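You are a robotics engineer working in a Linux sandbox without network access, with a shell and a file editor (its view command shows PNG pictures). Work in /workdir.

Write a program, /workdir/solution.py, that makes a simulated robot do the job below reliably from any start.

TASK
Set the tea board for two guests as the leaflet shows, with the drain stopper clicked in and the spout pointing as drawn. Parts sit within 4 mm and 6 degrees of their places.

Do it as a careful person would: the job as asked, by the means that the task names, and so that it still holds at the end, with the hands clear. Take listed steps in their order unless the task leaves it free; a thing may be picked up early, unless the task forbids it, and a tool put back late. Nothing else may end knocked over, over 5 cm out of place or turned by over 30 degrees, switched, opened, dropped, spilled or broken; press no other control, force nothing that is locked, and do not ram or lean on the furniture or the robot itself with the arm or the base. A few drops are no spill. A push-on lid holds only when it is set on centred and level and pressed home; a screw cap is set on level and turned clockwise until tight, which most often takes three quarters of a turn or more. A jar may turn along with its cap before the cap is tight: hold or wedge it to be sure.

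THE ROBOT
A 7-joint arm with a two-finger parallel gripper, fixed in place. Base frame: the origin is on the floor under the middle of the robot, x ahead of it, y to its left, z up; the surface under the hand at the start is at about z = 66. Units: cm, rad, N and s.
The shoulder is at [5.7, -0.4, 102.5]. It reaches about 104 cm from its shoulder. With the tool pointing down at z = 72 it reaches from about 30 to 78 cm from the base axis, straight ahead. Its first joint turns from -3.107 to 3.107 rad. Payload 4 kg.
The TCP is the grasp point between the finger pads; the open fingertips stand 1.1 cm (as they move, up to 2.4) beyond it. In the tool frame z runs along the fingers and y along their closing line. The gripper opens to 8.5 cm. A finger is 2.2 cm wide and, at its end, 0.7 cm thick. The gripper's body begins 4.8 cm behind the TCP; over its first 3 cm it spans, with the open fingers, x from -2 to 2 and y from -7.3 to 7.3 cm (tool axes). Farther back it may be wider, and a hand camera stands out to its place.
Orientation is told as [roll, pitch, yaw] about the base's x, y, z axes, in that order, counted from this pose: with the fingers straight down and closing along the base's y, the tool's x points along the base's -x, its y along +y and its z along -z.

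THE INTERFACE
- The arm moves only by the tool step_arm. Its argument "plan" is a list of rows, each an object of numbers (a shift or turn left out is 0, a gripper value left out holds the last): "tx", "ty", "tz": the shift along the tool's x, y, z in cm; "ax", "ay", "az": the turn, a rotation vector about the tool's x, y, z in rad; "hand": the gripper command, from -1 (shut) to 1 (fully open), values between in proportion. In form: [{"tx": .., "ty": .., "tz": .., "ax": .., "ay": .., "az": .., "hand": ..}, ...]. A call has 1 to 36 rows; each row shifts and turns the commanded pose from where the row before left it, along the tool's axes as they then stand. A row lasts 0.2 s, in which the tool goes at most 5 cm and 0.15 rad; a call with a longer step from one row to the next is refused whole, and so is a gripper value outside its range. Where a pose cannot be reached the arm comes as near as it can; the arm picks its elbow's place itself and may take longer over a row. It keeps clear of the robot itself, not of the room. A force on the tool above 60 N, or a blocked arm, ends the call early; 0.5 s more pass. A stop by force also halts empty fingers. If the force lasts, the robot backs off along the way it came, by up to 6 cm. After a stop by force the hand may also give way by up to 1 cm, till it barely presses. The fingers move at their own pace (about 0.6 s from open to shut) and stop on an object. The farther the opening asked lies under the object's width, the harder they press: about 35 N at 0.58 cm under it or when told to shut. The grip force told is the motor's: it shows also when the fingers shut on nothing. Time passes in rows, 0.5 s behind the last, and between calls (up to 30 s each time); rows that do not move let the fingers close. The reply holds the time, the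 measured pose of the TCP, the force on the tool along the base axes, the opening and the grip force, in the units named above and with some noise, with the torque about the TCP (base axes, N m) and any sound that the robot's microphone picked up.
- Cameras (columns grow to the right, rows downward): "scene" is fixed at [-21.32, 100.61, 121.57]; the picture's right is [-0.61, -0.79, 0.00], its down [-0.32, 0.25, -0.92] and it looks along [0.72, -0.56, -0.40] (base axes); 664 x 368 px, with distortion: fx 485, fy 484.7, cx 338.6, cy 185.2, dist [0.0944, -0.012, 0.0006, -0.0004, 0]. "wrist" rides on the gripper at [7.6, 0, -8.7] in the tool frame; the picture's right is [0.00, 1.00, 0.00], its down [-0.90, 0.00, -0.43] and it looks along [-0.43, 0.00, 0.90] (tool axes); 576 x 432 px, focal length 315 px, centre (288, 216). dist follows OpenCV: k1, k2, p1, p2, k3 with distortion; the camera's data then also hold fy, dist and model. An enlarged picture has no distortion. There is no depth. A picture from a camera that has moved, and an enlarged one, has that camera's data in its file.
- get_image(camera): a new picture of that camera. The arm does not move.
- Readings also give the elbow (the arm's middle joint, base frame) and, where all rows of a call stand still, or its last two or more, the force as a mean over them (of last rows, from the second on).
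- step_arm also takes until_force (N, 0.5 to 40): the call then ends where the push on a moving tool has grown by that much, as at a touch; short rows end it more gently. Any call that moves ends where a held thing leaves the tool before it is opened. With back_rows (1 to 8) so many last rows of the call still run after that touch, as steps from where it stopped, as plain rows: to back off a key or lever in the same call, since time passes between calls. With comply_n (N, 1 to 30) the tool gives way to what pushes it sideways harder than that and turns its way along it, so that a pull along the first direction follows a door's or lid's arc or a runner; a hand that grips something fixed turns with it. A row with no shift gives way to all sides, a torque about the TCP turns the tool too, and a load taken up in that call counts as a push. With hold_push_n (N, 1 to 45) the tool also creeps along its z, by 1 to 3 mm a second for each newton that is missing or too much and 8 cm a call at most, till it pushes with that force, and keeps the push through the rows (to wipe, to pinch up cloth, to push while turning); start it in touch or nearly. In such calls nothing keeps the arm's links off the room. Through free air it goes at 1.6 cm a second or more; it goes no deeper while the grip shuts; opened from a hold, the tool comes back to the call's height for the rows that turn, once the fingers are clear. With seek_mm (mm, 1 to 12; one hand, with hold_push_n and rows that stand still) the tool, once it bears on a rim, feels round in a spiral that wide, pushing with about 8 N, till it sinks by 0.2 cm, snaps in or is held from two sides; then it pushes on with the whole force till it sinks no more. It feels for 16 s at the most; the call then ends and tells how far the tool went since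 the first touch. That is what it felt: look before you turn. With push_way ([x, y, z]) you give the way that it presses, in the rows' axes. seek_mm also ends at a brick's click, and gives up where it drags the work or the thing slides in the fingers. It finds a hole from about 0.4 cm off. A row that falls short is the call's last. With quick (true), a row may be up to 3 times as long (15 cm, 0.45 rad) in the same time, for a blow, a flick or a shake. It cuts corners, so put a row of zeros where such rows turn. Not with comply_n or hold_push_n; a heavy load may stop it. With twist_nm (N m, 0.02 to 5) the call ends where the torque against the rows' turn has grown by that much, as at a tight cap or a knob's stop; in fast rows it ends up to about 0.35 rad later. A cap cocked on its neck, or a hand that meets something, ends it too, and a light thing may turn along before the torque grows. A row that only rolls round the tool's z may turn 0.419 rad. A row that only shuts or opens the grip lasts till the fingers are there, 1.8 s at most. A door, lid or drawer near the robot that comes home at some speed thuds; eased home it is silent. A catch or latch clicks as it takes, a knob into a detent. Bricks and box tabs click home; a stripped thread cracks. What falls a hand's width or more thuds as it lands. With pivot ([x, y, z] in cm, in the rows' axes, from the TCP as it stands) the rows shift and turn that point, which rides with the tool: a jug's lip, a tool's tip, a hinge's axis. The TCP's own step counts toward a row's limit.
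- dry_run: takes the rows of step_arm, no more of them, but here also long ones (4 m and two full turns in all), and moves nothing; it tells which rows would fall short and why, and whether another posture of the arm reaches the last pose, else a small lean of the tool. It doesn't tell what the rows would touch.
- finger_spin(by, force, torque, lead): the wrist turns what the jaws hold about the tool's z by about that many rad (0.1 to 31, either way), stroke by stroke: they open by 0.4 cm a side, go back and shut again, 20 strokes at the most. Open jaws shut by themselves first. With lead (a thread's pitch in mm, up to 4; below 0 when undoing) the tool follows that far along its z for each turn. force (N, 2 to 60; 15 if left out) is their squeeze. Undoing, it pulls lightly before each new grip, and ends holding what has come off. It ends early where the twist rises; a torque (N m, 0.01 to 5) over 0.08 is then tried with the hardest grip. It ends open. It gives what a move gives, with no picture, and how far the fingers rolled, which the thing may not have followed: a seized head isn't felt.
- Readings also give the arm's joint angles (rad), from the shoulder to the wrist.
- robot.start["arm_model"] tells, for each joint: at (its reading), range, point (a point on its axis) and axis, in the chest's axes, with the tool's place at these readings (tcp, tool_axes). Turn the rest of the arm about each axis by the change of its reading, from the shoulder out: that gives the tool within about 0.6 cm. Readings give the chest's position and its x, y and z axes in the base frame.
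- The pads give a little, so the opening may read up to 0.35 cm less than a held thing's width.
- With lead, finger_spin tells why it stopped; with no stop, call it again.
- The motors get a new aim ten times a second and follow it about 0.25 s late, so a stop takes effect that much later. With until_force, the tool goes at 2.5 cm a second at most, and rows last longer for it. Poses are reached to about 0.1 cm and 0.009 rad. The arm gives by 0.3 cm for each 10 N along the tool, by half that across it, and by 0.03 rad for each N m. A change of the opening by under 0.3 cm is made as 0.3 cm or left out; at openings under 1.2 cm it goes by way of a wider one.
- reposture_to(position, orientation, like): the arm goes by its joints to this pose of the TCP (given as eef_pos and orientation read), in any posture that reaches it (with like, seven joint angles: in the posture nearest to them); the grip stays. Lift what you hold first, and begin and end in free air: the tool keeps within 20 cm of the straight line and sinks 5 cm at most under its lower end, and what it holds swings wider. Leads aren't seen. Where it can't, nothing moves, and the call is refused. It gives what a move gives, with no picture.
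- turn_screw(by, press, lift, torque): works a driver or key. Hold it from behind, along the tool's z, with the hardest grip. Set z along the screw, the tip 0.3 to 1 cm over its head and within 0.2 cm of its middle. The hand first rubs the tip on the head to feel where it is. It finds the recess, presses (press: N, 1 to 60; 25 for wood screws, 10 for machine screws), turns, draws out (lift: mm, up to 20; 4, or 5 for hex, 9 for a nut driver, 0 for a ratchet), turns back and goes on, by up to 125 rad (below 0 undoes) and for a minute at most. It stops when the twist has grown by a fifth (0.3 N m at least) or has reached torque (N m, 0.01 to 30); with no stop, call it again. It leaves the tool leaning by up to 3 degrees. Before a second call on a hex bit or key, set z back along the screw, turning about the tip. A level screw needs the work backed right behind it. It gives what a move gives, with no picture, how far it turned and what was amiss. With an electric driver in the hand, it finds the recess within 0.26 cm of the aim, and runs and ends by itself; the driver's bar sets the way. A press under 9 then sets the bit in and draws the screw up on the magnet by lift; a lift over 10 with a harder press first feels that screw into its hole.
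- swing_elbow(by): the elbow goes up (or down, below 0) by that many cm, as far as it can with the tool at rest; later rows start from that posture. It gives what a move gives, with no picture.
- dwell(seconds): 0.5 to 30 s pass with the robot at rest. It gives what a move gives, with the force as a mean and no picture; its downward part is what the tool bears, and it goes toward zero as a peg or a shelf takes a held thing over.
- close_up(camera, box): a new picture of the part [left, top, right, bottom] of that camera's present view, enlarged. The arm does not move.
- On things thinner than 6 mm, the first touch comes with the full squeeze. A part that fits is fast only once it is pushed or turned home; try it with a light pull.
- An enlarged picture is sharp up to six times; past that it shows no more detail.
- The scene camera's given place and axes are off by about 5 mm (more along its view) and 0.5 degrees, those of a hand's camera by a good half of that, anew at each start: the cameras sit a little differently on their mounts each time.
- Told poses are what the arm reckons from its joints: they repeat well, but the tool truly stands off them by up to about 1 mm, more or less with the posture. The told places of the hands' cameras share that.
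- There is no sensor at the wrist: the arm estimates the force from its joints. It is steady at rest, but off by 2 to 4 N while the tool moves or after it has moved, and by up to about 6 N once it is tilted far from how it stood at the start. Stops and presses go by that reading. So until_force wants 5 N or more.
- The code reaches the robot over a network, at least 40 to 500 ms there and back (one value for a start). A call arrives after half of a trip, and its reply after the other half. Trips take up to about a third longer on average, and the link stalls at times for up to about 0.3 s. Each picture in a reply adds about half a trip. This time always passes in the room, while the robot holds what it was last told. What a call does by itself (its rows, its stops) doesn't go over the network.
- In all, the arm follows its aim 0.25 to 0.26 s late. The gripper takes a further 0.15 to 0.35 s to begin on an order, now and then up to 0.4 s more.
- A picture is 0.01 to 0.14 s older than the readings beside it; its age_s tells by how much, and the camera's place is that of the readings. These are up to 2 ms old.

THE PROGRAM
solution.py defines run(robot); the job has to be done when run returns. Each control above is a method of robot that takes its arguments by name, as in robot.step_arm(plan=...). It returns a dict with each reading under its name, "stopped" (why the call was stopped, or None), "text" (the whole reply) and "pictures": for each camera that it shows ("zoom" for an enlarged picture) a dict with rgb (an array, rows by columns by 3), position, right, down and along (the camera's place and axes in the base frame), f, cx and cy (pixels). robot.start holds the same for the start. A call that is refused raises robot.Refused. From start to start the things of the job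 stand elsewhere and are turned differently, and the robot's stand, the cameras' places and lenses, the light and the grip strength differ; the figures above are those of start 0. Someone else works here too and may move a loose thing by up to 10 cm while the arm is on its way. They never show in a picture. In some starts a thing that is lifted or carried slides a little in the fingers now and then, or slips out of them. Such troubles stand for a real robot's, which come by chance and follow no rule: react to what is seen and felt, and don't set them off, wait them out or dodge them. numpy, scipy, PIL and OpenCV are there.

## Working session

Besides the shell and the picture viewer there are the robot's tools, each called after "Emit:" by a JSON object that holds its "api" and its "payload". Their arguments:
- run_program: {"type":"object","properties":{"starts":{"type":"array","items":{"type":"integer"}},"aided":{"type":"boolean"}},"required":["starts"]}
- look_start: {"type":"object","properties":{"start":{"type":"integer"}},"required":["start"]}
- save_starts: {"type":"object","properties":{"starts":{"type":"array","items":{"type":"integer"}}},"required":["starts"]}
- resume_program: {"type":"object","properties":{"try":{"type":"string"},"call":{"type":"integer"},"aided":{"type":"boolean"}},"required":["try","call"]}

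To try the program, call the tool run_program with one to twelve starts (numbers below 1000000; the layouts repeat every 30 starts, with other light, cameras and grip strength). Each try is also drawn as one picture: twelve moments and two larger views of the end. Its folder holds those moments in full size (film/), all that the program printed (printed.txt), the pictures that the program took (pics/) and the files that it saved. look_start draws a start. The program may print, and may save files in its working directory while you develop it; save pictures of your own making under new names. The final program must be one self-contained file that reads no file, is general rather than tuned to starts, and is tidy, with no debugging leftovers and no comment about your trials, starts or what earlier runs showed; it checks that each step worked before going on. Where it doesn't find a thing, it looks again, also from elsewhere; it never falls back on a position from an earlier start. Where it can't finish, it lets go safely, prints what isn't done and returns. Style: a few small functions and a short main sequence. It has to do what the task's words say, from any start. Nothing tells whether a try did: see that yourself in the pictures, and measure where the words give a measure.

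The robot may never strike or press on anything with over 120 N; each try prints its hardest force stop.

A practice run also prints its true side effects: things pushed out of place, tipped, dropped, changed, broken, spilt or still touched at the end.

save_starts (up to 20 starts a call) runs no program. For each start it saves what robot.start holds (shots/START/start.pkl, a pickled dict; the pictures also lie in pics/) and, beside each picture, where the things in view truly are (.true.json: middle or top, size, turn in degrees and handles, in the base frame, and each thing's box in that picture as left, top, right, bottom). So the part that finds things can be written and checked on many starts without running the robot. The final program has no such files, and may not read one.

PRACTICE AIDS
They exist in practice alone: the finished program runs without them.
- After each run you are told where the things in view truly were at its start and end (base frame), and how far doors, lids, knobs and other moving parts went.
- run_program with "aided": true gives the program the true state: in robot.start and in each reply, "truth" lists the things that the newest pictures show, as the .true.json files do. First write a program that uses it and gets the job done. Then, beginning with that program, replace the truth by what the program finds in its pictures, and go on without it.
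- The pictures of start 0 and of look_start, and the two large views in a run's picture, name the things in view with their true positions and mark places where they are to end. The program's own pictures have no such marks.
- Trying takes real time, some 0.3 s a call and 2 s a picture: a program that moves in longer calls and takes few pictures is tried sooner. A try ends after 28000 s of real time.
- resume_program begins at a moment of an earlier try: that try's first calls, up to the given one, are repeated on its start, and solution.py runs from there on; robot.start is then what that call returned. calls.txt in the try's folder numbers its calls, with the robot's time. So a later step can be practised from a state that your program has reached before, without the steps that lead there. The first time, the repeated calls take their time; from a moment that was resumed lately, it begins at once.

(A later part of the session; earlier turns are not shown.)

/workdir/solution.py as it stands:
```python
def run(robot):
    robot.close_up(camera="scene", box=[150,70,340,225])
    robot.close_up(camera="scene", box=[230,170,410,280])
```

View /workdir/runs/003_start0/film.png

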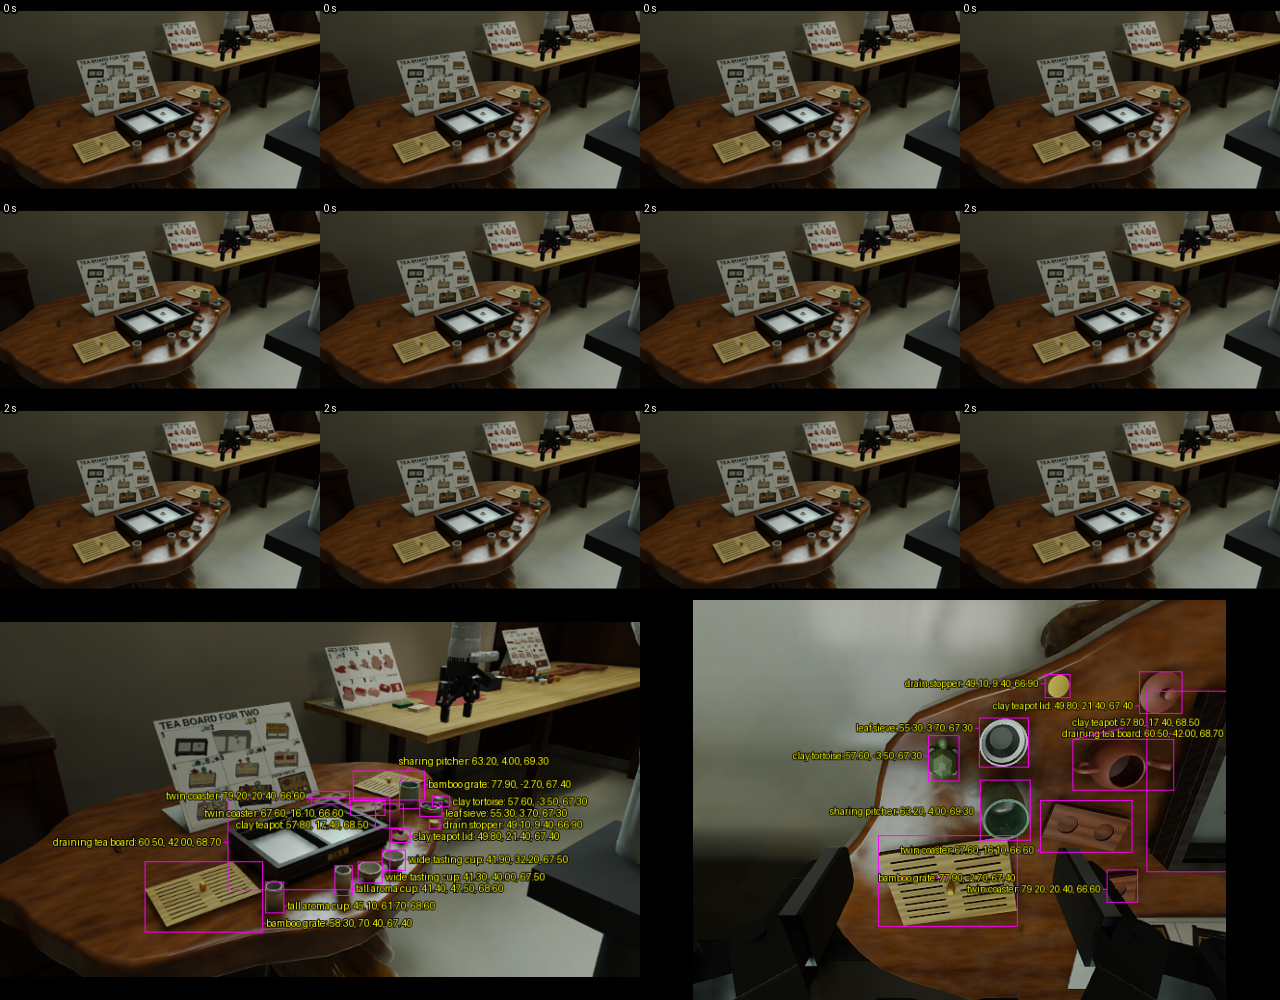

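View /workdir/runs/003_start0/pics/001_zoom.png

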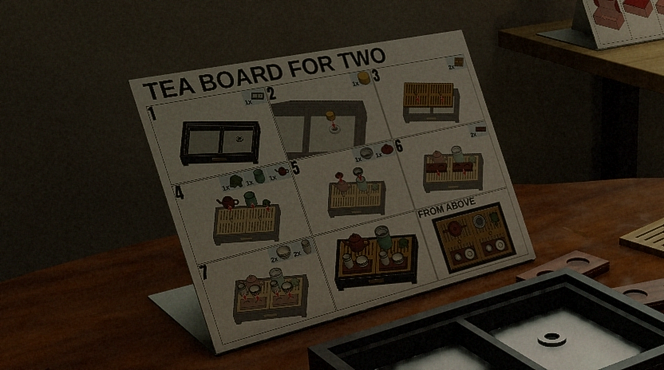

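View /workdir/runs/003_start0/pics/002_zoom.png

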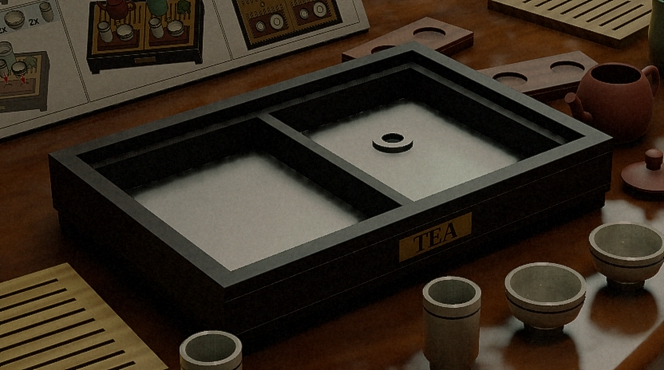

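```bash
cd /workdir; python3 -c "
import json
for s in (11,):
  for c in ('scene','wrist'):
    t=json.load(open(f'shots/{s}/pics/000_{c}.true.json'))['things']
    print(t[-1])
"
mkdir -p dev
cat > dev/mo.py <<'E'
import numpy as np
from scipy.spatial.transform import Rotation as Rot
DOWN = np.diag([-1.0, 1.0, -1.0])
CAM_T = np.array([7.6, 0, -8.7])
def rot(rpy): return Rot.from_euler('xyz', rpy).as_matrix() @ DOWN
class Arm:
    def __init__(s, robot):
        s.r = robot; s.last = robot.start
        s.p = np.array(s.last['eef_pos'], float); s.R = rot(s.last['orientation'])
    def sync(s, rep):
        s.last = rep; s.p = np.array(rep['eef_pos'], float); s.R = rot(rep['orientation']); return rep
    def rows(s, p, R, v=4.0, w=0.14, hand=None):
        d = np.array(p, float) - s.p
        rv = Rot.from_matrix(s.R.T @ R).as_rotvec()
        n = max(1, int(np.ceil(max(np.linalg.norm(d) / v, np.linalg.norm(rv) / w))))
        out = []; Rc = s.R
        for i in range(n):
            t = Rc.T @ d / n
            row = dict(tx=t[0], ty=t[1], tz=t[2], ax=rv[0] / n, ay=rv[1] / n, az=rv[2] / n)
            if hand is not None: row['hand'] = hand
            out.append({k: float(x) for k, x in row.items()})
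            Rc = Rc @ Rot.from_rotvec(rv / n).as_matrix()
        return out
    def go(s, p, R=None, v=4.0, w=0.14, hand=None, **kw):
        R = s.R if R is None else R
        rows = s.rows(p, R, v, w, hand)
        for i in range(0, len(rows), 36):
            rep = s.sync(s.r.step_arm(plan=rows[i:i + 36], **kw))
        return rep
E
cat dev/mo.py > solution.py; cat >> solution.py <<'E'
def run(robot):
    a=Arm(robot)
    R=rot([0,-0.62,0])
    cam=np.array([58,50,98.])
    rep=a.go(cam-R@CAM_T,R)
    print(rep['text'], rep.keys(), rep['pictures'].keys())
    rep=robot.get_image(camera='wrist')
    print(rep['text'])
    for i in range(3):
        for j in range(3):
            robot.close_up(camera='wrist',box=[60+i*150,20+j*110,60+i*150+180,20+j*110+135])
E
```

```text
{'name': 'leaflet', 'centre': [81.7, 44.8, 79.3], 'size': [42.0, 19.3, 26.5], 'yaw': -93.0, 'tilt': 0, 'foot_top_z': [66.0, 92.5], 'box': [58, 63, 280, 262]}
{'name': 'leaflet', 'centre': [81.7, 44.8, 79.3], 'size': [42.0, 19.3, 26.5], 'yaw': -93.0, 'tilt': 0, 'foot_top_z': [66.0, 92.5], 'box': [324, 285, 576, 432]}
```

Emit:
{"api": "run_program", "payload": {"starts": [0]}}

```text
start 0: the program ran to its end; ended at 11 s after 11 calls; force stops 0; side effects: none; picture: runs/004_start0/film.png
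truly, at the start (base frame, cm): draining tea board middle [60.5, 42.0, 68.7], turned -90.0 degrees; bamboo grate middle [58.3, 70.4, 67.4], turned 176.0 degrees; twin coaster middle [67.6, 16.1, 66.6], turned -103.0 degrees; tall aroma cup middle [41.4, 47.5, 68.6], turned -140.0 degrees; wide tasting cup middle [41.3, 40.0, 67.5], turned 54.0 degrees; bamboo grate middle [77.9, -2.7, 67.4], turned -169.0 degrees; twin coaster middle [79.2, 20.4, 66.6], turned 100.0 degrees; tall aroma cup middle [45.1, 61.7, 68.6], turned 37.0 degrees; wide tasting cup middle [41.9, 32.2, 67.5], turned 97.0 degrees; clay teapot middle [57.8, 17.4, 68.5], turned -85.0 degrees; clay teapot lid middle [49.8, 21.4, 67.4], turned -82.0 degrees; sharing pitcher middle [63.2, 4.0, 69.3], turned -95.0 degrees; leaf sieve middle [55.3, 3.7, 67.3], turned -95.0 degrees; clay tortoise middle [57.6, -3.5, 67.3], turned -92.0 degrees; drain stopper middle [49.1, 9.4, 66.9], turned -76.0 degrees
truly, at the end (base frame, cm): draining tea board middle [60.5, 42.0, 68.7], turned -90.0 degrees; bamboo grate middle [58.3, 70.4, 67.4], turned 176.0 degrees; twin coaster middle [67.6, 16.1, 66.6], turned -103.0 degrees; tall aroma cup middle [41.4, 47.5, 68.6], turned -140.0 degrees; wide tasting cup middle [41.3, 40.0, 67.5], turned 54.0 degrees; bamboo grate middle [77.9, -2.7, 67.4], turned -169.0 degrees; twin coaster middle [79.2, 20.4, 66.6], turned 100.0 degrees; tall aroma cup middle [45.1, 61.7, 68.6], turned 37.0 degrees; wide tasting cup middle [41.9, 32.2, 67.5], turned 97.0 degrees; clay teapot middle [57.8, 17.4, 68.5], turned -85.0 degrees; clay teapot lid middle [49.8, 21.4, 67.4], turned -82.0 degrees; sharing pitcher middle [63.2, 4.0, 69.3], turned -95.0 degrees; leaf sieve middle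 [55.3, 3.7, 67.3], turned -95.0 degrees; clay tortoise middle [57.6, -3.5, 67.3], turned -92.0 degrees; drain stopper middle [49.1, 9.4, 66.9], turned -76.0 degrees; leaflet middle [94.8, 40.9, 79.3], turned -90.0 degrees
clock: 3.6
eef_pos: [69.15, 50.08, 95.34]
orientation: [-0.002, -0.62, 0.002]
force: [-5.0, -0.9, -2.6]
ft_torque: [0.02, -0.81, 0.24]
gripper_width: 8.53
finger_force: 0.1
joint angles: [0.654, 1.122, -0.75, 0.623, 1.225, 1.258, 1.979]
elbow: [36.41, 22.39, 121.12]
joints allow a turn about the tool's z of: [5.061, -1.047]
chest position: [-0.01, 0.01, 102.47]
chest axes: [[1.0, 0.0, 0.0], [0.0, 1.0, 0.0], [0.0, 0.0, 1.0]] dict_keys(['stopped', 'text', 'clock', 'eef_pos', 'orientation', 'force', 'ft_torque', 'gripper_width', 'finger_force', 'joint angles', 'elbow', "joints allow a turn about the tool's z of", 'chest position', 'chest axes', 'pictures']) dict_keys([])
taken
```

```bash
cd /workdir; ls runs/004_start0/pics; cat runs/004_start0/calls.txt
```

```text
000_scene.json
000_scene.png
000_wrist.json
000_wrist.png
002_wrist.json
002_wrist.png
003_zoom.json
003_zoom.png
004_zoom.json
004_zoom.png
006_zoom.json
006_zoom.png
007_zoom.json
007_zoom.png
008_zoom.json
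008_zoom.png
009_zoom.json
009_zoom.png
010_zoom.json
010_zoom.png
011_zoom.json
011_zoom.png
012_zoom.json
012_zoom.png
1 3.6 s step_arm
2 4.0 s get_image
3 4.8 s close_up
4 5.6 s close_up
5 6.4 s close_up
6 7.1 s close_up
7 7.9 s close_up
8 8.6 s close_up
9 9.4 s close_up
10 10.2 s close_up
11 10.9 s close_up
```

View /workdir/runs/004_start0/pics/001_wrist.png

```text
The path /workdir/runs/004_start0/pics/001_wrist.png does not exist. Please provide a valid path.
```

View /workdir/runs/004_start0/pics/002_wrist.png

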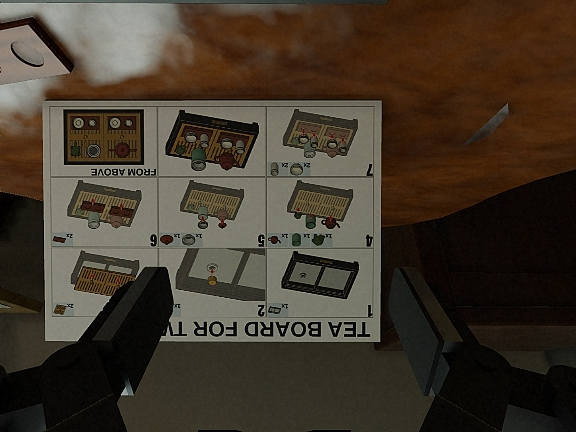

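```bash
cd /workdir; cat >> dev/mo.py <<'E'
def proj(pic, P):
    d = np.asarray(P, float) - pic['position']
    z = d @ pic['along']
    return np.stack([pic['cx'] + pic['f'] * (d @ pic['right']) / z, pic['cy'] + pic['f'] * (d @ pic['down']) / z], -1)
def zoom_at(robot, pic, P, half):
    u, v = proj(pic, P)
    z = (np.asarray(P, float) - pic['position']) @ pic['along']
    h = half * pic['f'] / z
    box = [u - h * 4 / 3, v - h, u + h * 4 / 3, v + h]
    box = [int(max(0, box[0])), int(max(0, box[1])), int(min(576, box[2])), int(min(432, box[3]))]
    return robot.close_up(camera='wrist', box=box)['pictures']['zoom']
E
cat dev/mo.py > solution.py; cat >> solution.py <<'E'
from PIL import Image
def run(robot):
    a=Arm(robot)
    R=rot([0,-0.62,0])
    cam=np.array([61,41,100.])
    rep=a.go(cam-R@CAM_T,R)
    pic=robot.get_image(camera='wrist')['pictures']['wrist']
    # leaflet plane
    o=np.array([85.2,40.9,66.2]); up=np.array([np.sin(0.52),0,np.cos(0.52)]); ri=np.array([0,-1.,0])
    k=0
    for j in range(3):
        for i in range(3):
            k+=1
            P=o+up*(22.3-j*8.7)+ri*(i-1)*13.6
            z=zoom_at(robot,pic,P,5.6)
            Image.fromarray(z['rgb'][::-1,::-1]).save(f'cell{k}.png')
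E
```

```text
(no output)
```

Emit:
{"api": "run_program", "payload": {"starts": [0]}}

```text
start 0: the program ran to its end; ended at 13 s after 11 calls; force stops 0; side effects: none; picture: runs/005_start0/film.png
truly, at the start (base frame, cm): draining tea board middle [60.5, 42.0, 68.7], turned -90.0 degrees; bamboo grate middle [58.3, 70.4, 67.4], turned 176.0 degrees; twin coaster middle [67.6, 16.1, 66.6], turned -103.0 degrees; tall aroma cup middle [41.4, 47.5, 68.6], turned -140.0 degrees; wide tasting cup middle [41.3, 40.0, 67.5], turned 54.0 degrees; bamboo grate middle [77.9, -2.7, 67.4], turned -169.0 degrees; twin coaster middle [79.2, 20.4, 66.6], turned 100.0 degrees; tall aroma cup middle [45.1, 61.7, 68.6], turned 37.0 degrees; wide tasting cup middle [41.9, 32.2, 67.5], turned 97.0 degrees; clay teapot middle [57.8, 17.4, 68.5], turned -85.0 degrees; clay teapot lid middle [49.8, 21.4, 67.4], turned -82.0 degrees; sharing pitcher middle [63.2, 4.0, 69.3], turned -95.0 degrees; leaf sieve middle [55.3, 3.7, 67.3], turned -95.0 degrees; clay tortoise middle [57.6, -3.5, 67.3], turned -92.0 degrees; drain stopper middle [49.1, 9.4, 66.9], turned -76.0 degrees
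truly, at the end (base frame, cm): draining tea board middle [60.5, 42.0, 68.7], turned -90.0 degrees; bamboo grate middle [58.3, 70.4, 67.4], turned 176.0 degrees; twin coaster middle [67.6, 16.1, 66.6], turned -103.0 degrees; tall aroma cup middle [41.4, 47.5, 68.6], turned -140.0 degrees; wide tasting cup middle [41.3, 40.0, 67.5], turned 54.0 degrees; bamboo grate middle [77.9, -2.7, 67.4], turned -169.0 degrees; twin coaster middle [79.2, 20.4, 66.6], turned 100.0 degrees; tall aroma cup middle [45.1, 61.7, 68.6], turned 37.0 degrees; wide tasting cup middle [41.9, 32.2, 67.5], turned 97.0 degrees; clay teapot middle [57.8, 17.4, 68.5], turned -85.0 degrees; clay teapot lid middle [49.8, 21.4, 67.4], turned -82.0 degrees; sharing pitcher middle [63.2, 4.0, 69.3], turned -95.0 degrees; leaf sieve middle [55.3, 3.7, 67.3], turned -95.0 degrees; clay tortoise middle [57.6, -3.5, 67.3], turned -92.0 degrees; drain stopper middle [49.1, 9.4, 66.9], turned -76.0 degrees; leaflet middle [94.8, 40.9, 79.3], turned -90.0 degrees
```

```bash
cd /workdir; ls runs/005_start0; python3 -c "
import numpy as np
from PIL import Image
ims=[np.array(Image.open(f'runs/005_start0/cell{k}.png').resize((576,432))) for k in range(1,10)]
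m=np.vstack([np.hstack(ims[i*3:i*3+3]) for i in range(3)]).astype(float)
Image.fromarray(np.clip(m*1.7,0,255).astype('uint8')).save('leaf.png')
"
```

```text
calls.txt
cell1.png
cell2.png
cell3.png
cell4.png
cell5.png
cell6.png
cell7.png
cell8.png
cell9.png
film
film.png
pics
printed.txt
solution.py
```

View /workdir/leaf.png

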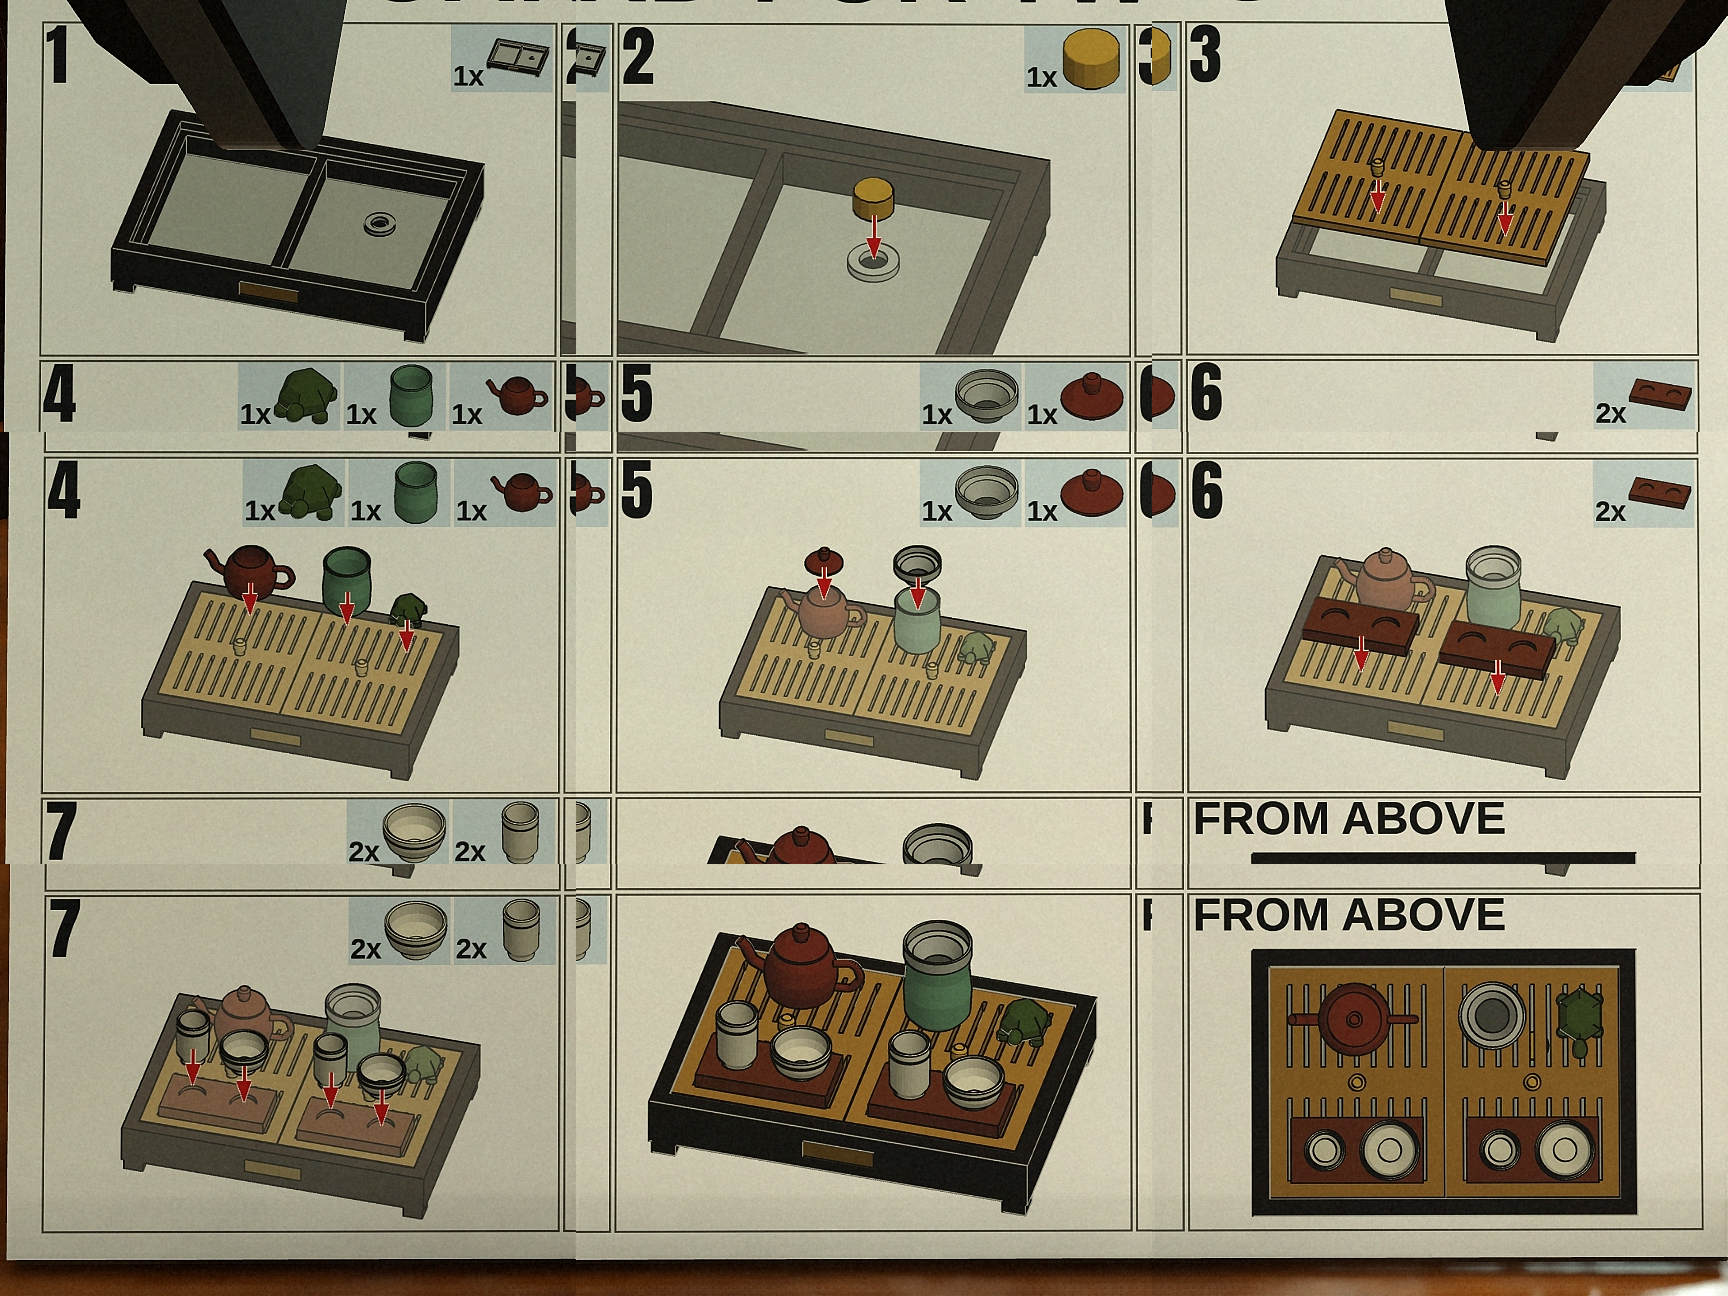

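```bash
cd /workdir; cat >> dev/mo.py <<'E'
def look(a, P, dist, elev, yaw, **kw):
    """camera at dist from P, elev rad above horizontal, looking along yaw"""
    d = np.array([np.cos(elev) * np.cos(yaw), np.cos(elev) * np.sin(yaw), -np.sin(elev)])
    R = rot([0, -(np.pi / 2 - elev - 0.443), yaw])
    return a.go(np.asarray(P) - d * dist - R @ CAM_T, R, **kw)
def campose(a):
    ax = np.array([[0, 1, 0], [-0.9034, 0, -0.4288], [-0.4288, 0, 0.9034]])
    return dict(position=a.p + a.R @ CAM_T, right=a.R @ ax[0], down=a.R @ ax[1], along=a.R @ ax[2], f=315.4, cx=288., cy=216.)
E
cat dev/mo.py > solution.py; cat >> solution.py <<'E'
import pickle
def run(robot):
    a=Arm(robot)
    T=robot.start['truth']
    print(type(T), str(T)[:300])
    T=T['things'] if isinstance(T,dict) else T
    out={}
    R=rot([0,-0.62,0])
    a.go(np.array([64,30,94.])-R@CAM_T,R)
    o=np.array([85.2,40.9,66.2]); up=np.array([np.sin(0.52),0,np.cos(0.52)]); ri=np.array([0,-1.,0])
    out['plan']=zoom_at(robot,campose(a),o+up*5.1+ri*13.6,3.9)
    seen=set()
    for t in T:
        if t['name'] in seen or t['name']=='leaflet': continue
        seen.add(t['name'])
        c=np.array(t['centre']); big=max(t['size'])
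        rep=look(a,c,24 if big<20 else 36,np.pi/2,0 if c[0]<70 else 0)
        print(t['name'],rep['eef_pos'],rep['orientation'])
        out[t['name']+' top']=zoom_at(robot,campose(a),c,big*0.62 if big<20 else 15)
        if big>20:
            c2=c+[3,-7.5,0]
            look(a,c2,24,np.pi/2,0)
            out['drain top']=zoom_at(robot,campose(a),c2,4)
            look(a,c2,24,0.9,0)
            out['drain side']=zoom_at(robot,campose(a),c2,4)
            out['drain side2']=zoom_at(robot,campose(a),c2,10)
    a.go([50,-5,92],rot([0,0,0.5]))
    for t in T:
        if t['name'] in ('clay tortoise','leaf sieve','drain stopper','sharing pitcher','clay teapot lid','clay teapot'):
            pass
    look(a,[55,5,68],26,0.22,0.6)
    print(a.p)
    for t in T:
        if t['name'] in ('clay tortoise','leaf sieve','drain stopper','sharing pitcher','clay teapot lid','clay teapot'):
            out[t['name']+' side']=zoom_at(robot,campose(a),t['centre'],max(t['size'])*0.62)
    a.go(a.p+[0,0,12])
    look(a,[42,45,68],24,0.6,1.0)
    look(a,[42,45,68],24,0.25,1.0)
    print(a.p)
    out['wide side']=zoom_at(robot,campose(a),[41.3,40,67.5],3.2)
    out['tall side']=zoom_at(robot,campose(a),[41.4,47.5,68.6],3.5)
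    out['grate side']=zoom_at(robot,campose(a),[58.3,70.4,67.4],4)
    out['board side']=zoom_at(robot,campose(a),[52,50,68],8)
    pickle.dump(out,open('views.pkl','wb'))
E
```

```text
(no output)
```

Emit:
{"api": "run_program", "payload": {"starts": [0], "aided": true}}

```text
start 0: the program ran to its end; ended at 61 s after 44 calls; force stops 0; side effects: none; picture: runs/006_start0/film.png
truly, at the start (base frame, cm): draining tea board middle [60.5, 42.0, 68.7], turned -90.0 degrees; bamboo grate middle [58.3, 70.4, 67.4], turned 176.0 degrees; twin coaster middle [67.6, 16.1, 66.6], turned -103.0 degrees; tall aroma cup middle [41.4, 47.5, 68.6], turned -140.0 degrees; wide tasting cup middle [41.3, 40.0, 67.5], turned 54.0 degrees; bamboo grate middle [77.9, -2.7, 67.4], turned -169.0 degrees; twin coaster middle [79.2, 20.4, 66.6], turned 100.0 degrees; tall aroma cup middle [45.1, 61.7, 68.6], turned 37.0 degrees; wide tasting cup middle [41.9, 32.2, 67.5], turned 97.0 degrees; clay teapot middle [57.8, 17.4, 68.5], turned -85.0 degrees; clay teapot lid middle [49.8, 21.4, 67.4], turned -82.0 degrees; sharing pitcher middle [63.2, 4.0, 69.3], turned -95.0 degrees; leaf sieve middle [55.3, 3.7, 67.3], turned -95.0 degrees; clay tortoise middle [57.6, -3.5, 67.3], turned -92.0 degrees; drain stopper middle [49.1, 9.4, 66.9], turned -76.0 degrees
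truly, at the end (base frame, cm): draining tea board middle [60.5, 42.0, 68.7], turned -90.0 degrees; bamboo grate middle [58.3, 70.4, 67.4], turned 176.0 degrees; twin coaster middle [67.6, 16.1, 66.6], turned -103.0 degrees; tall aroma cup middle [41.4, 47.5, 68.6], turned -140.0 degrees; wide tasting cup middle [41.3, 40.0, 67.5], turned 54.0 degrees; bamboo grate middle [77.9, -2.7, 67.4], turned -169.0 degrees; twin coaster middle [79.2, 20.4, 66.6], turned 100.0 degrees; tall aroma cup middle [45.1, 61.7, 68.6], turned 37.0 degrees; wide tasting cup middle [41.9, 32.2, 67.5], turned 97.0 degrees; clay teapot middle [57.8, 17.4, 68.5], turned -85.0 degrees; clay teapot lid middle [49.8, 21.4, 67.4], turned -82.0 degrees; sharing pitcher middle [63.2, 4.0, 69.3], turned -95.0 degrees; leaf sieve middle [55.3, 3.7, 67.3], turned -95.0 degrees; clay tortoise middle [57.6, -3.5, 67.3], turned -92.0 degrees; drain stopper middle [49.1, 9.4, 66.9], turned -76.0 degrees
<class 'list'> [{'name': 'draining tea board', 'centre': [60.5, 42.0, 68.7], 'size': [32.0, 22.0, 5.5], 'yaw': -90.0, 'tilt': 0, 'foot_top_z': [66.0, 71.5]}, {'name': 'bamboo grate', 'centre': [58.3, 70.4, 67.4], 'size': [14.5, 19.0, 2.8], 'yaw': 176.0, 'tilt': 0, 'foot_top_z': [66.0, 68.8]}, {'name': 'twin coaste
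draining tea board [69.2, 36.0, 92.47] [0.002, -0.082, 0.004]
bamboo grate [59.16, 48.78, 80.48] [0.004, 0.035, 0.003]
twin coaster [64.1, 34.2, 80.04] [0.003, 0.213, 0.0]
tall aroma cup [44.6, 47.53, 81.43] [0.0, 0.438, 0.0]
wide tasting cup [44.39, 40.01, 80.38] [0.005, 0.44, 0.002]
clay teapot [60.91, 17.33, 81.33] [0.002, 0.45, 0.0]
clay teapot lid [53.0, 21.46, 80.36] [-0.007, 0.443, -0.001]
sharing pitcher [65.63, 4.75, 82.07] [0.002, 0.442, -0.002]
leaf sieve [58.39, 3.73, 80.15] [-0.001, 0.44, -0.004]
clay tortoise [60.78, -3.48, 80.14] [0.005, 0.443, 0.007]
drain stopper [52.26, 9.32, 79.8] [-0.005, 0.442, -0.005]
[43.56 -2.82 74.33]
[43.46 -0.39 85.81]
```

```bash
cd /workdir; cat > dev/show.py <<'E'
import sys,pickle,numpy as np,cv2
from PIL import Image
def montage(items,cols=3,size=(576,432),gain=None,out='m.png'):
    ims=[]
    for k,im in items:
        im=cv2.resize(im,size,interpolation=cv2.INTER_AREA).astype(float)
        g=gain or min(3,215/np.percentile(im,99))
        im=np.clip(im*g,0,255).astype('uint8').copy()
        cv2.putText(im,str(k),(4,16),0,0.5,(255,255,0),1)
        ims.append(im)
    while len(ims)%cols: ims.append(np.zeros_like(ims[0]))
    Image.fromarray(np.vstack([np.hstack(ims[i:i+cols]) for i in range(0,len(ims),cols)])).save(out)
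if __name__=='__main__':
    d=pickle.load(open(sys.argv[1],'rb')); print(list(d))
    ks=sys.argv[2:] or list(d)
    montage([(k,d[k]['rgb']) for k in ks])
E
python3 dev/show.py runs/006_start0/views.pkl plan 'drain top' 'drain side' 'drain side2' 'tall aroma cup top' 'wide tasting cup top' 'clay teapot top' 'clay teapot lid top' 'sharing pitcher top' 'leaf sieve top' 'clay tortoise top' 'drain stopper top'; cp m.png m1.png;  python3 dev/show.py runs/006_start0/views.pkl  'clay teapot side' 'clay teapot lid side' 'sharing pitcher side' 'leaf sieve side' 'clay tortoise side' 'drain stopper side'
```

```text
['plan', 'draining tea board top', 'drain top', 'drain side', 'drain side2', 'bamboo grate top', 'twin coaster top', 'tall aroma cup top', 'wide tasting cup top', 'clay teapot top', 'clay teapot lid top', 'sharing pitcher top', 'leaf sieve top', 'clay tortoise top', 'drain stopper top', 'clay teapot side', 'clay teapot lid side', 'sharing pitcher side', 'leaf sieve side', 'clay tortoise side', 'drain stopper side', 'wide side', 'tall side', 'grate side', 'board side']
['plan', 'draining tea board top', 'drain top', 'drain side', 'drain side2', 'bamboo grate top', 'twin coaster top', 'tall aroma cup top', 'wide tasting cup top', 'clay teapot top', 'clay teapot lid top', 'sharing pitcher top', 'leaf sieve top', 'clay tortoise top', 'drain stopper top', 'clay teapot side', 'clay teapot lid side', 'sharing pitcher side', 'leaf sieve side', 'clay tortoise side', 'drain stopper side', 'wide side', 'tall side', 'grate side', 'board side']
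```

View /workdir/m1.png

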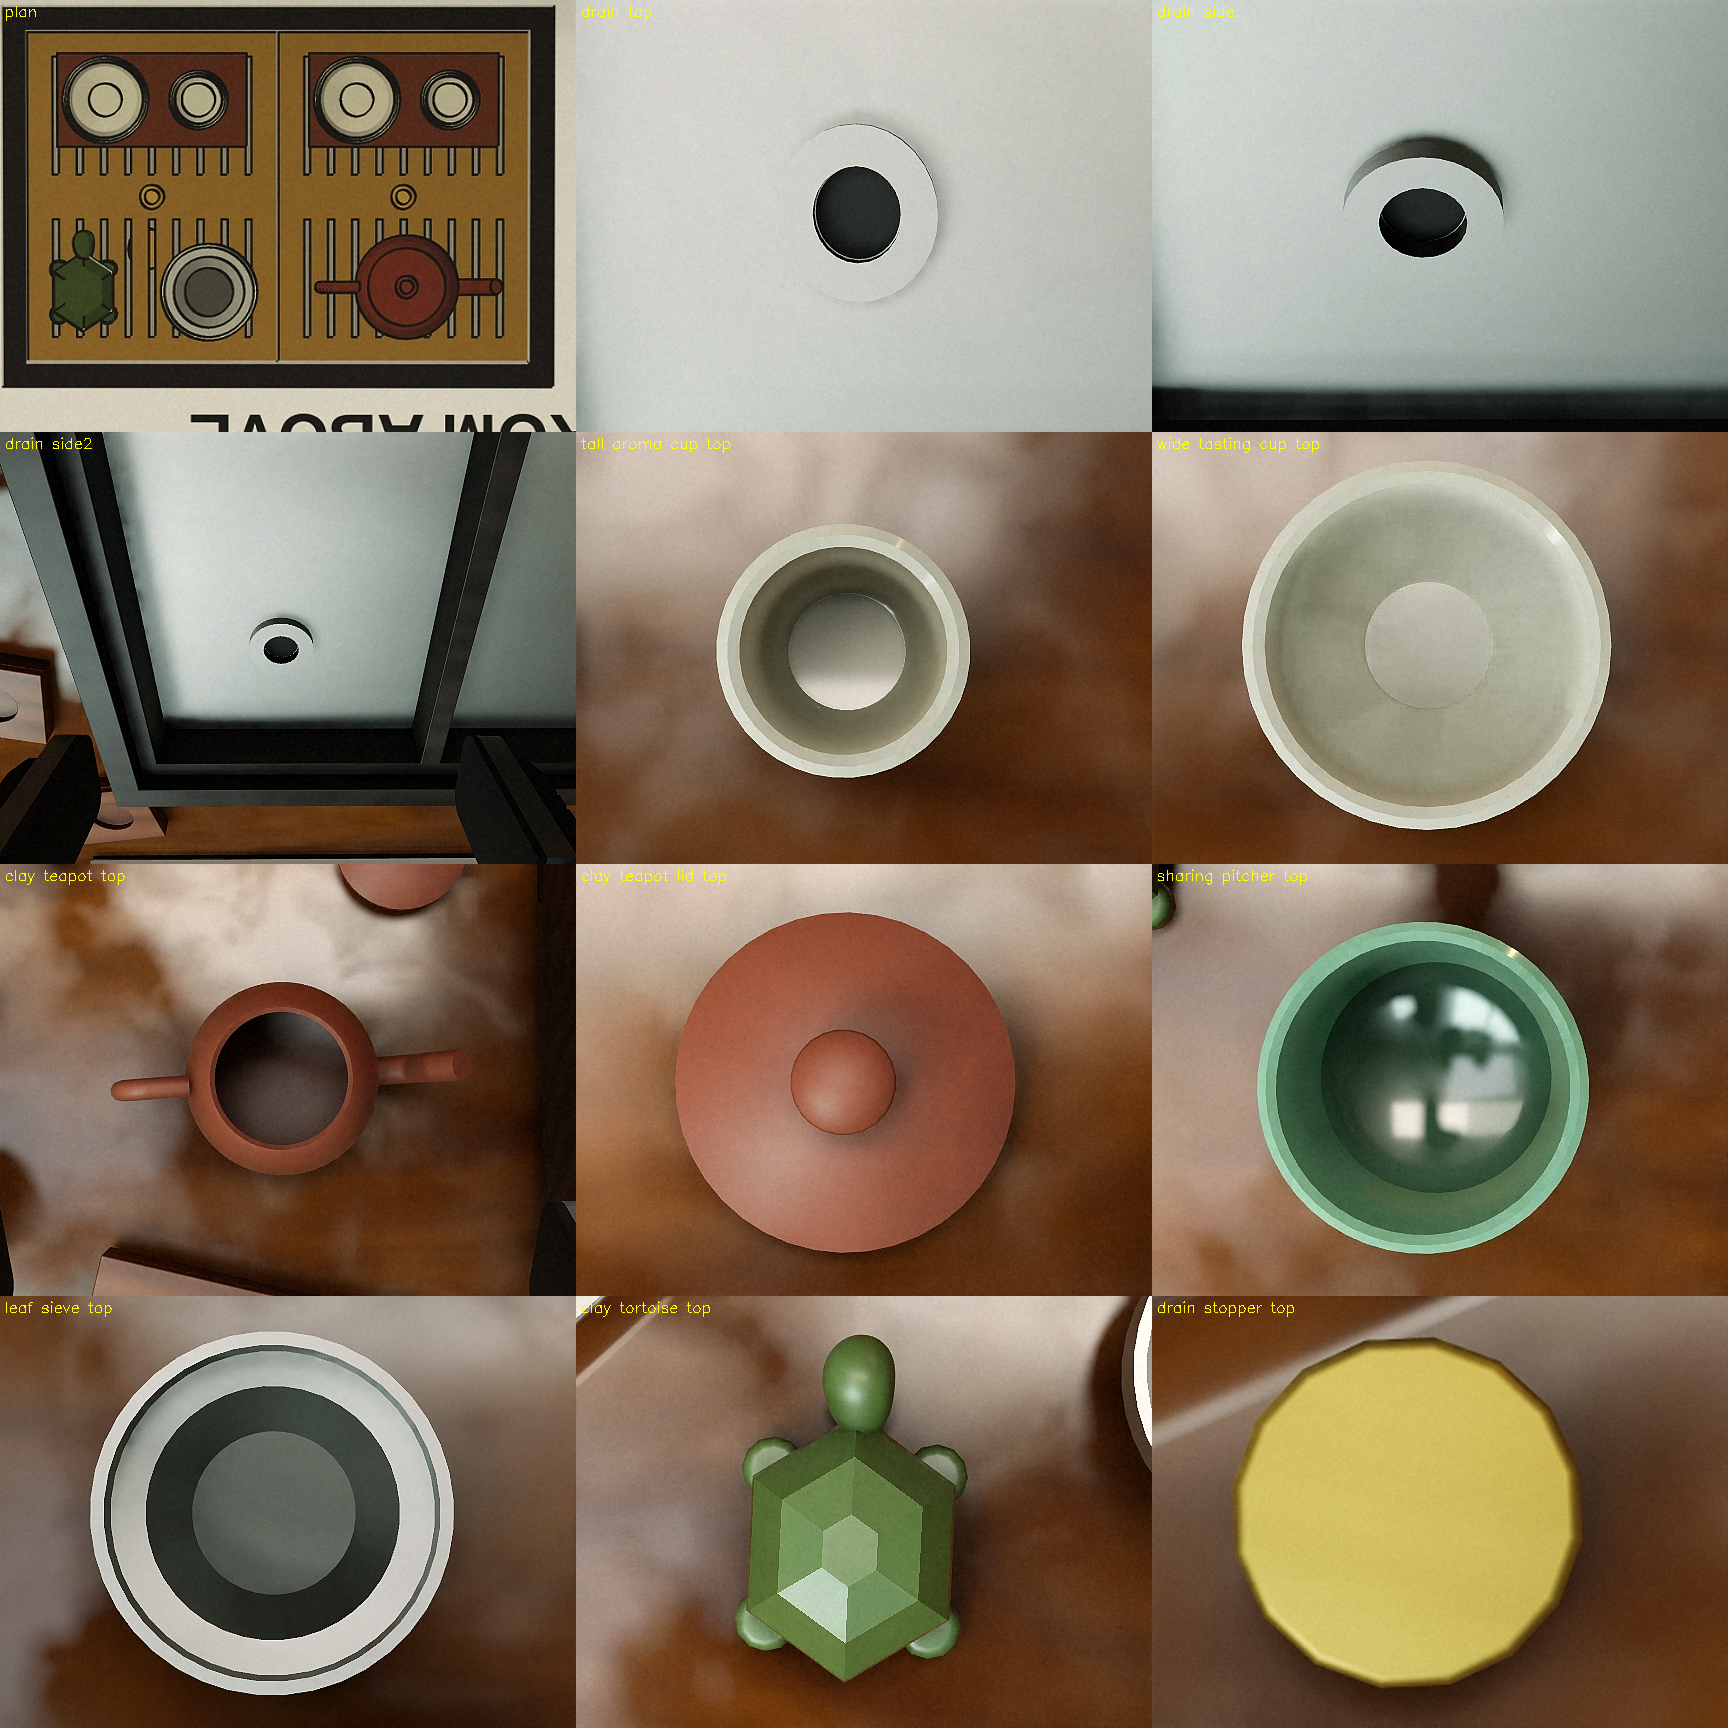

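View /workdir/m.png

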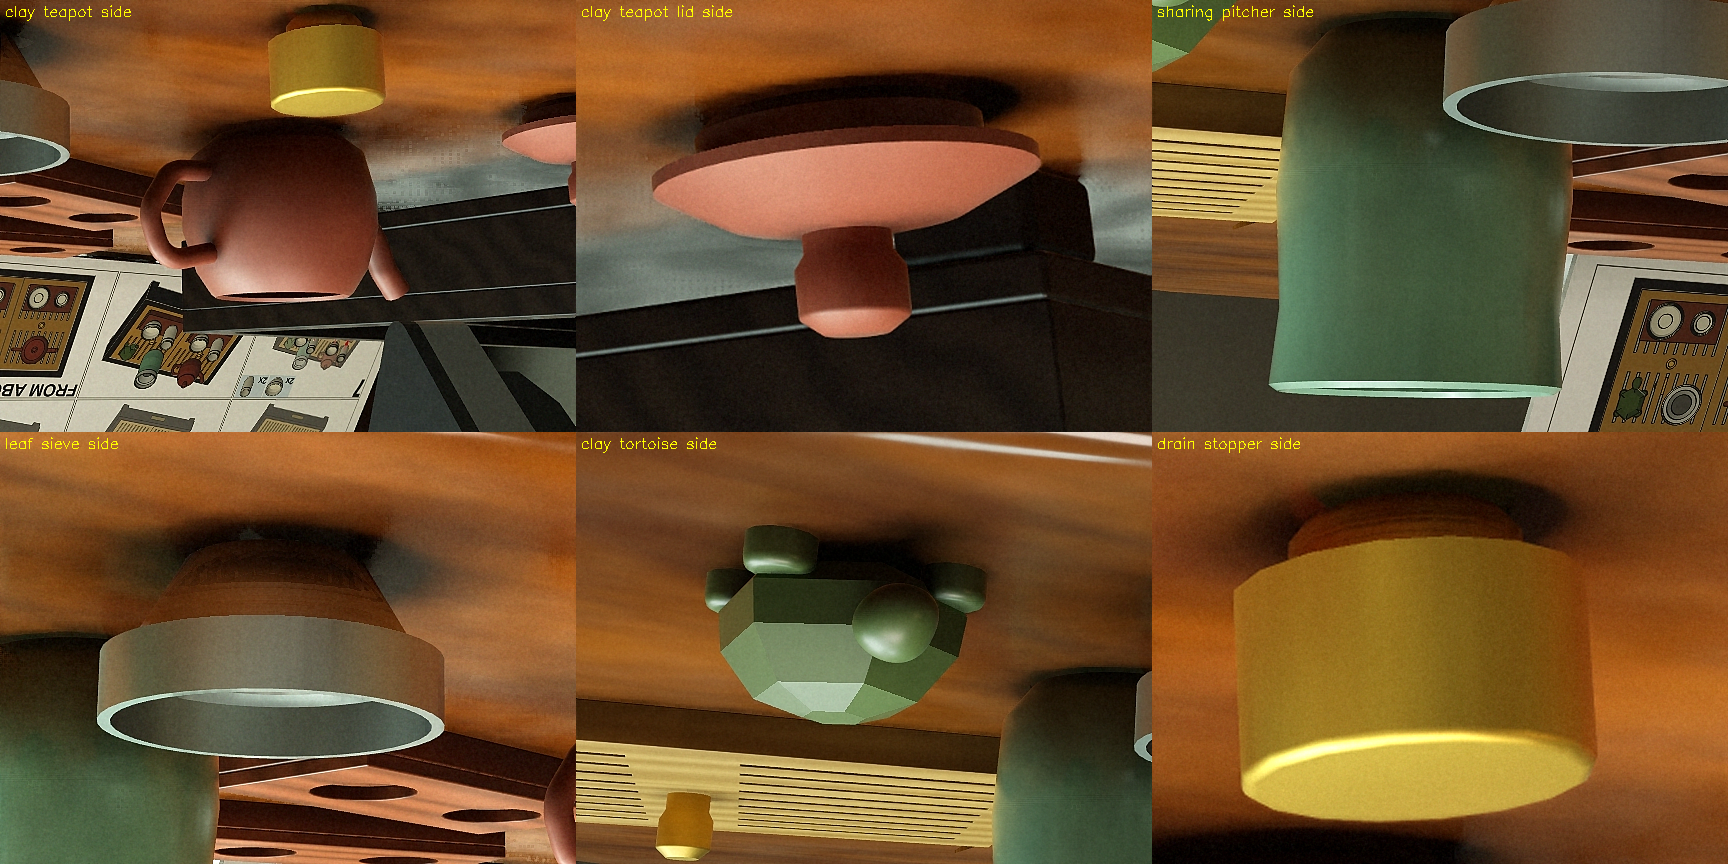

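```bash
cd /workdir; cat >> dev/mo.py <<'E'
def hand_rot(az, tilt):
    """camera side towards azimuth az; fingers lean towards az by tilt"""
    return rot([0, tilt, az + np.pi])
def look2(a, P, dist, elev, az, **kw):
    d = np.array([np.cos(elev) * np.cos(az), np.cos(elev) * np.sin(az), -np.sin(elev)])
    R = hand_rot(az, np.pi / 2 - elev + 0.443)
    return a.go(np.asarray(P) - d * dist - R @ CAM_T, R, **kw)
def zoom_scene(robot, P, half):
    pic = robot.start['pictures']['scene']
    u, v = proj(pic, P)
    z = (np.asarray(P, float) - pic['position']) @ pic['along']
    h = half * pic['f'] / z
    return robot.close_up(camera='scene', box=[int(max(0,u - h*1.8)), int(max(0,v - h)), int(u + h*1.8), int(v + h)])['pictures']['zoom']
E
cat dev/mo.py > solution.py; cat >> solution.py <<'E'
import pickle
def st(n,rep): print(n,rep['eef_pos'],rep['orientation'],rep['joint angles'],rep['elbow'],rep['gripper_width'],rep['force'],rep['stopped'],rep['clock'])
def run(robot):
    a=Arm(robot); out={}
    sp=robot.start['pictures']['scene']['position']
    rep=a.sync(robot.reposture_to(position=[40,40,92],orientation=[0,0,0.8-np.pi],like=[0.8,0.6,0,1.5,0,1.1,0])); st('rep',rep); print(rep['text'])
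    P=np.array([25,55,92.]); az=np.arctan2(*(sp-P)[[1,0]])
    st('a',a.go(P,hand_rot(az-np.pi/2,0)))
    out['side']=zoom_scene(robot,P+[0,0,9],14)
    st('a',a.go(P,hand_rot(az,0)))
    out['open']=zoom_scene(robot,P+[0,0,4],8)
    for h in (0.2,-0.4):
        st('h',robot.step_arm(plan=[{'hand':h},{},{},{}]))
        out['h%s'%h]=zoom_scene(robot,P+[0,0,4],8)
    out['P']=P;out['az']=az
    st('h',robot.step_arm(plan=[{'hand':1},{},{},{}]))
    st('b',a.go([45,45,92],hand_rot(0.9,0)))
    st('g',look2(a,[58.3,70.4,67],26,np.pi/2-0.3,0.93))
    out['grate']=zoom_at(robot,campose(a),[58.3,70.4,67],13)
    st('g',look2(a,[60.5,42,71],36,np.pi/2,0.6))
    out['board']=robot.get_image(camera='wrist')['pictures']['wrist']
    out['board2']=zoom_at(robot,campose(a),[67,30,71],7)
    st('g',look2(a,[60.5,42,71],30,np.pi/2-0.6,0.6))
    out['board3']=zoom_at(robot,campose(a),[67,54,70],6)
    out['drain3']=zoom_at(robot,campose(a),[64.5,34.5,68],4)
    st('g',look2(a,[67.6,16.1,67],24,np.pi/2,0.2))
    out['coaster']=zoom_at(robot,campose(a),[67.6,16.1,67],7)
    st('g',look2(a,[67.6,16.1,67],24,np.pi/2-0.6,-0.0))
    out['coaster2']=zoom_at(robot,campose(a),[67.6,16.1,67],5)
    pickle.dump(out,open('views.pkl','wb'))
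    for w in (1,0.4,-0.3,-1):
        a.go([70,-20,90],hand_rot(-0.2,0),hand=w)
        a.go([66,-7,72],hand_rot(-0.2,0),hand=w)
        rep=a.go([66,-7,66.5],v=0.2,until_force=6); st('touch',rep); 
        st('dw',robot.dwell(seconds=1))
        a.go([66,-7,80])
    print(rep['text'])
E
```

```text
(no output)
```

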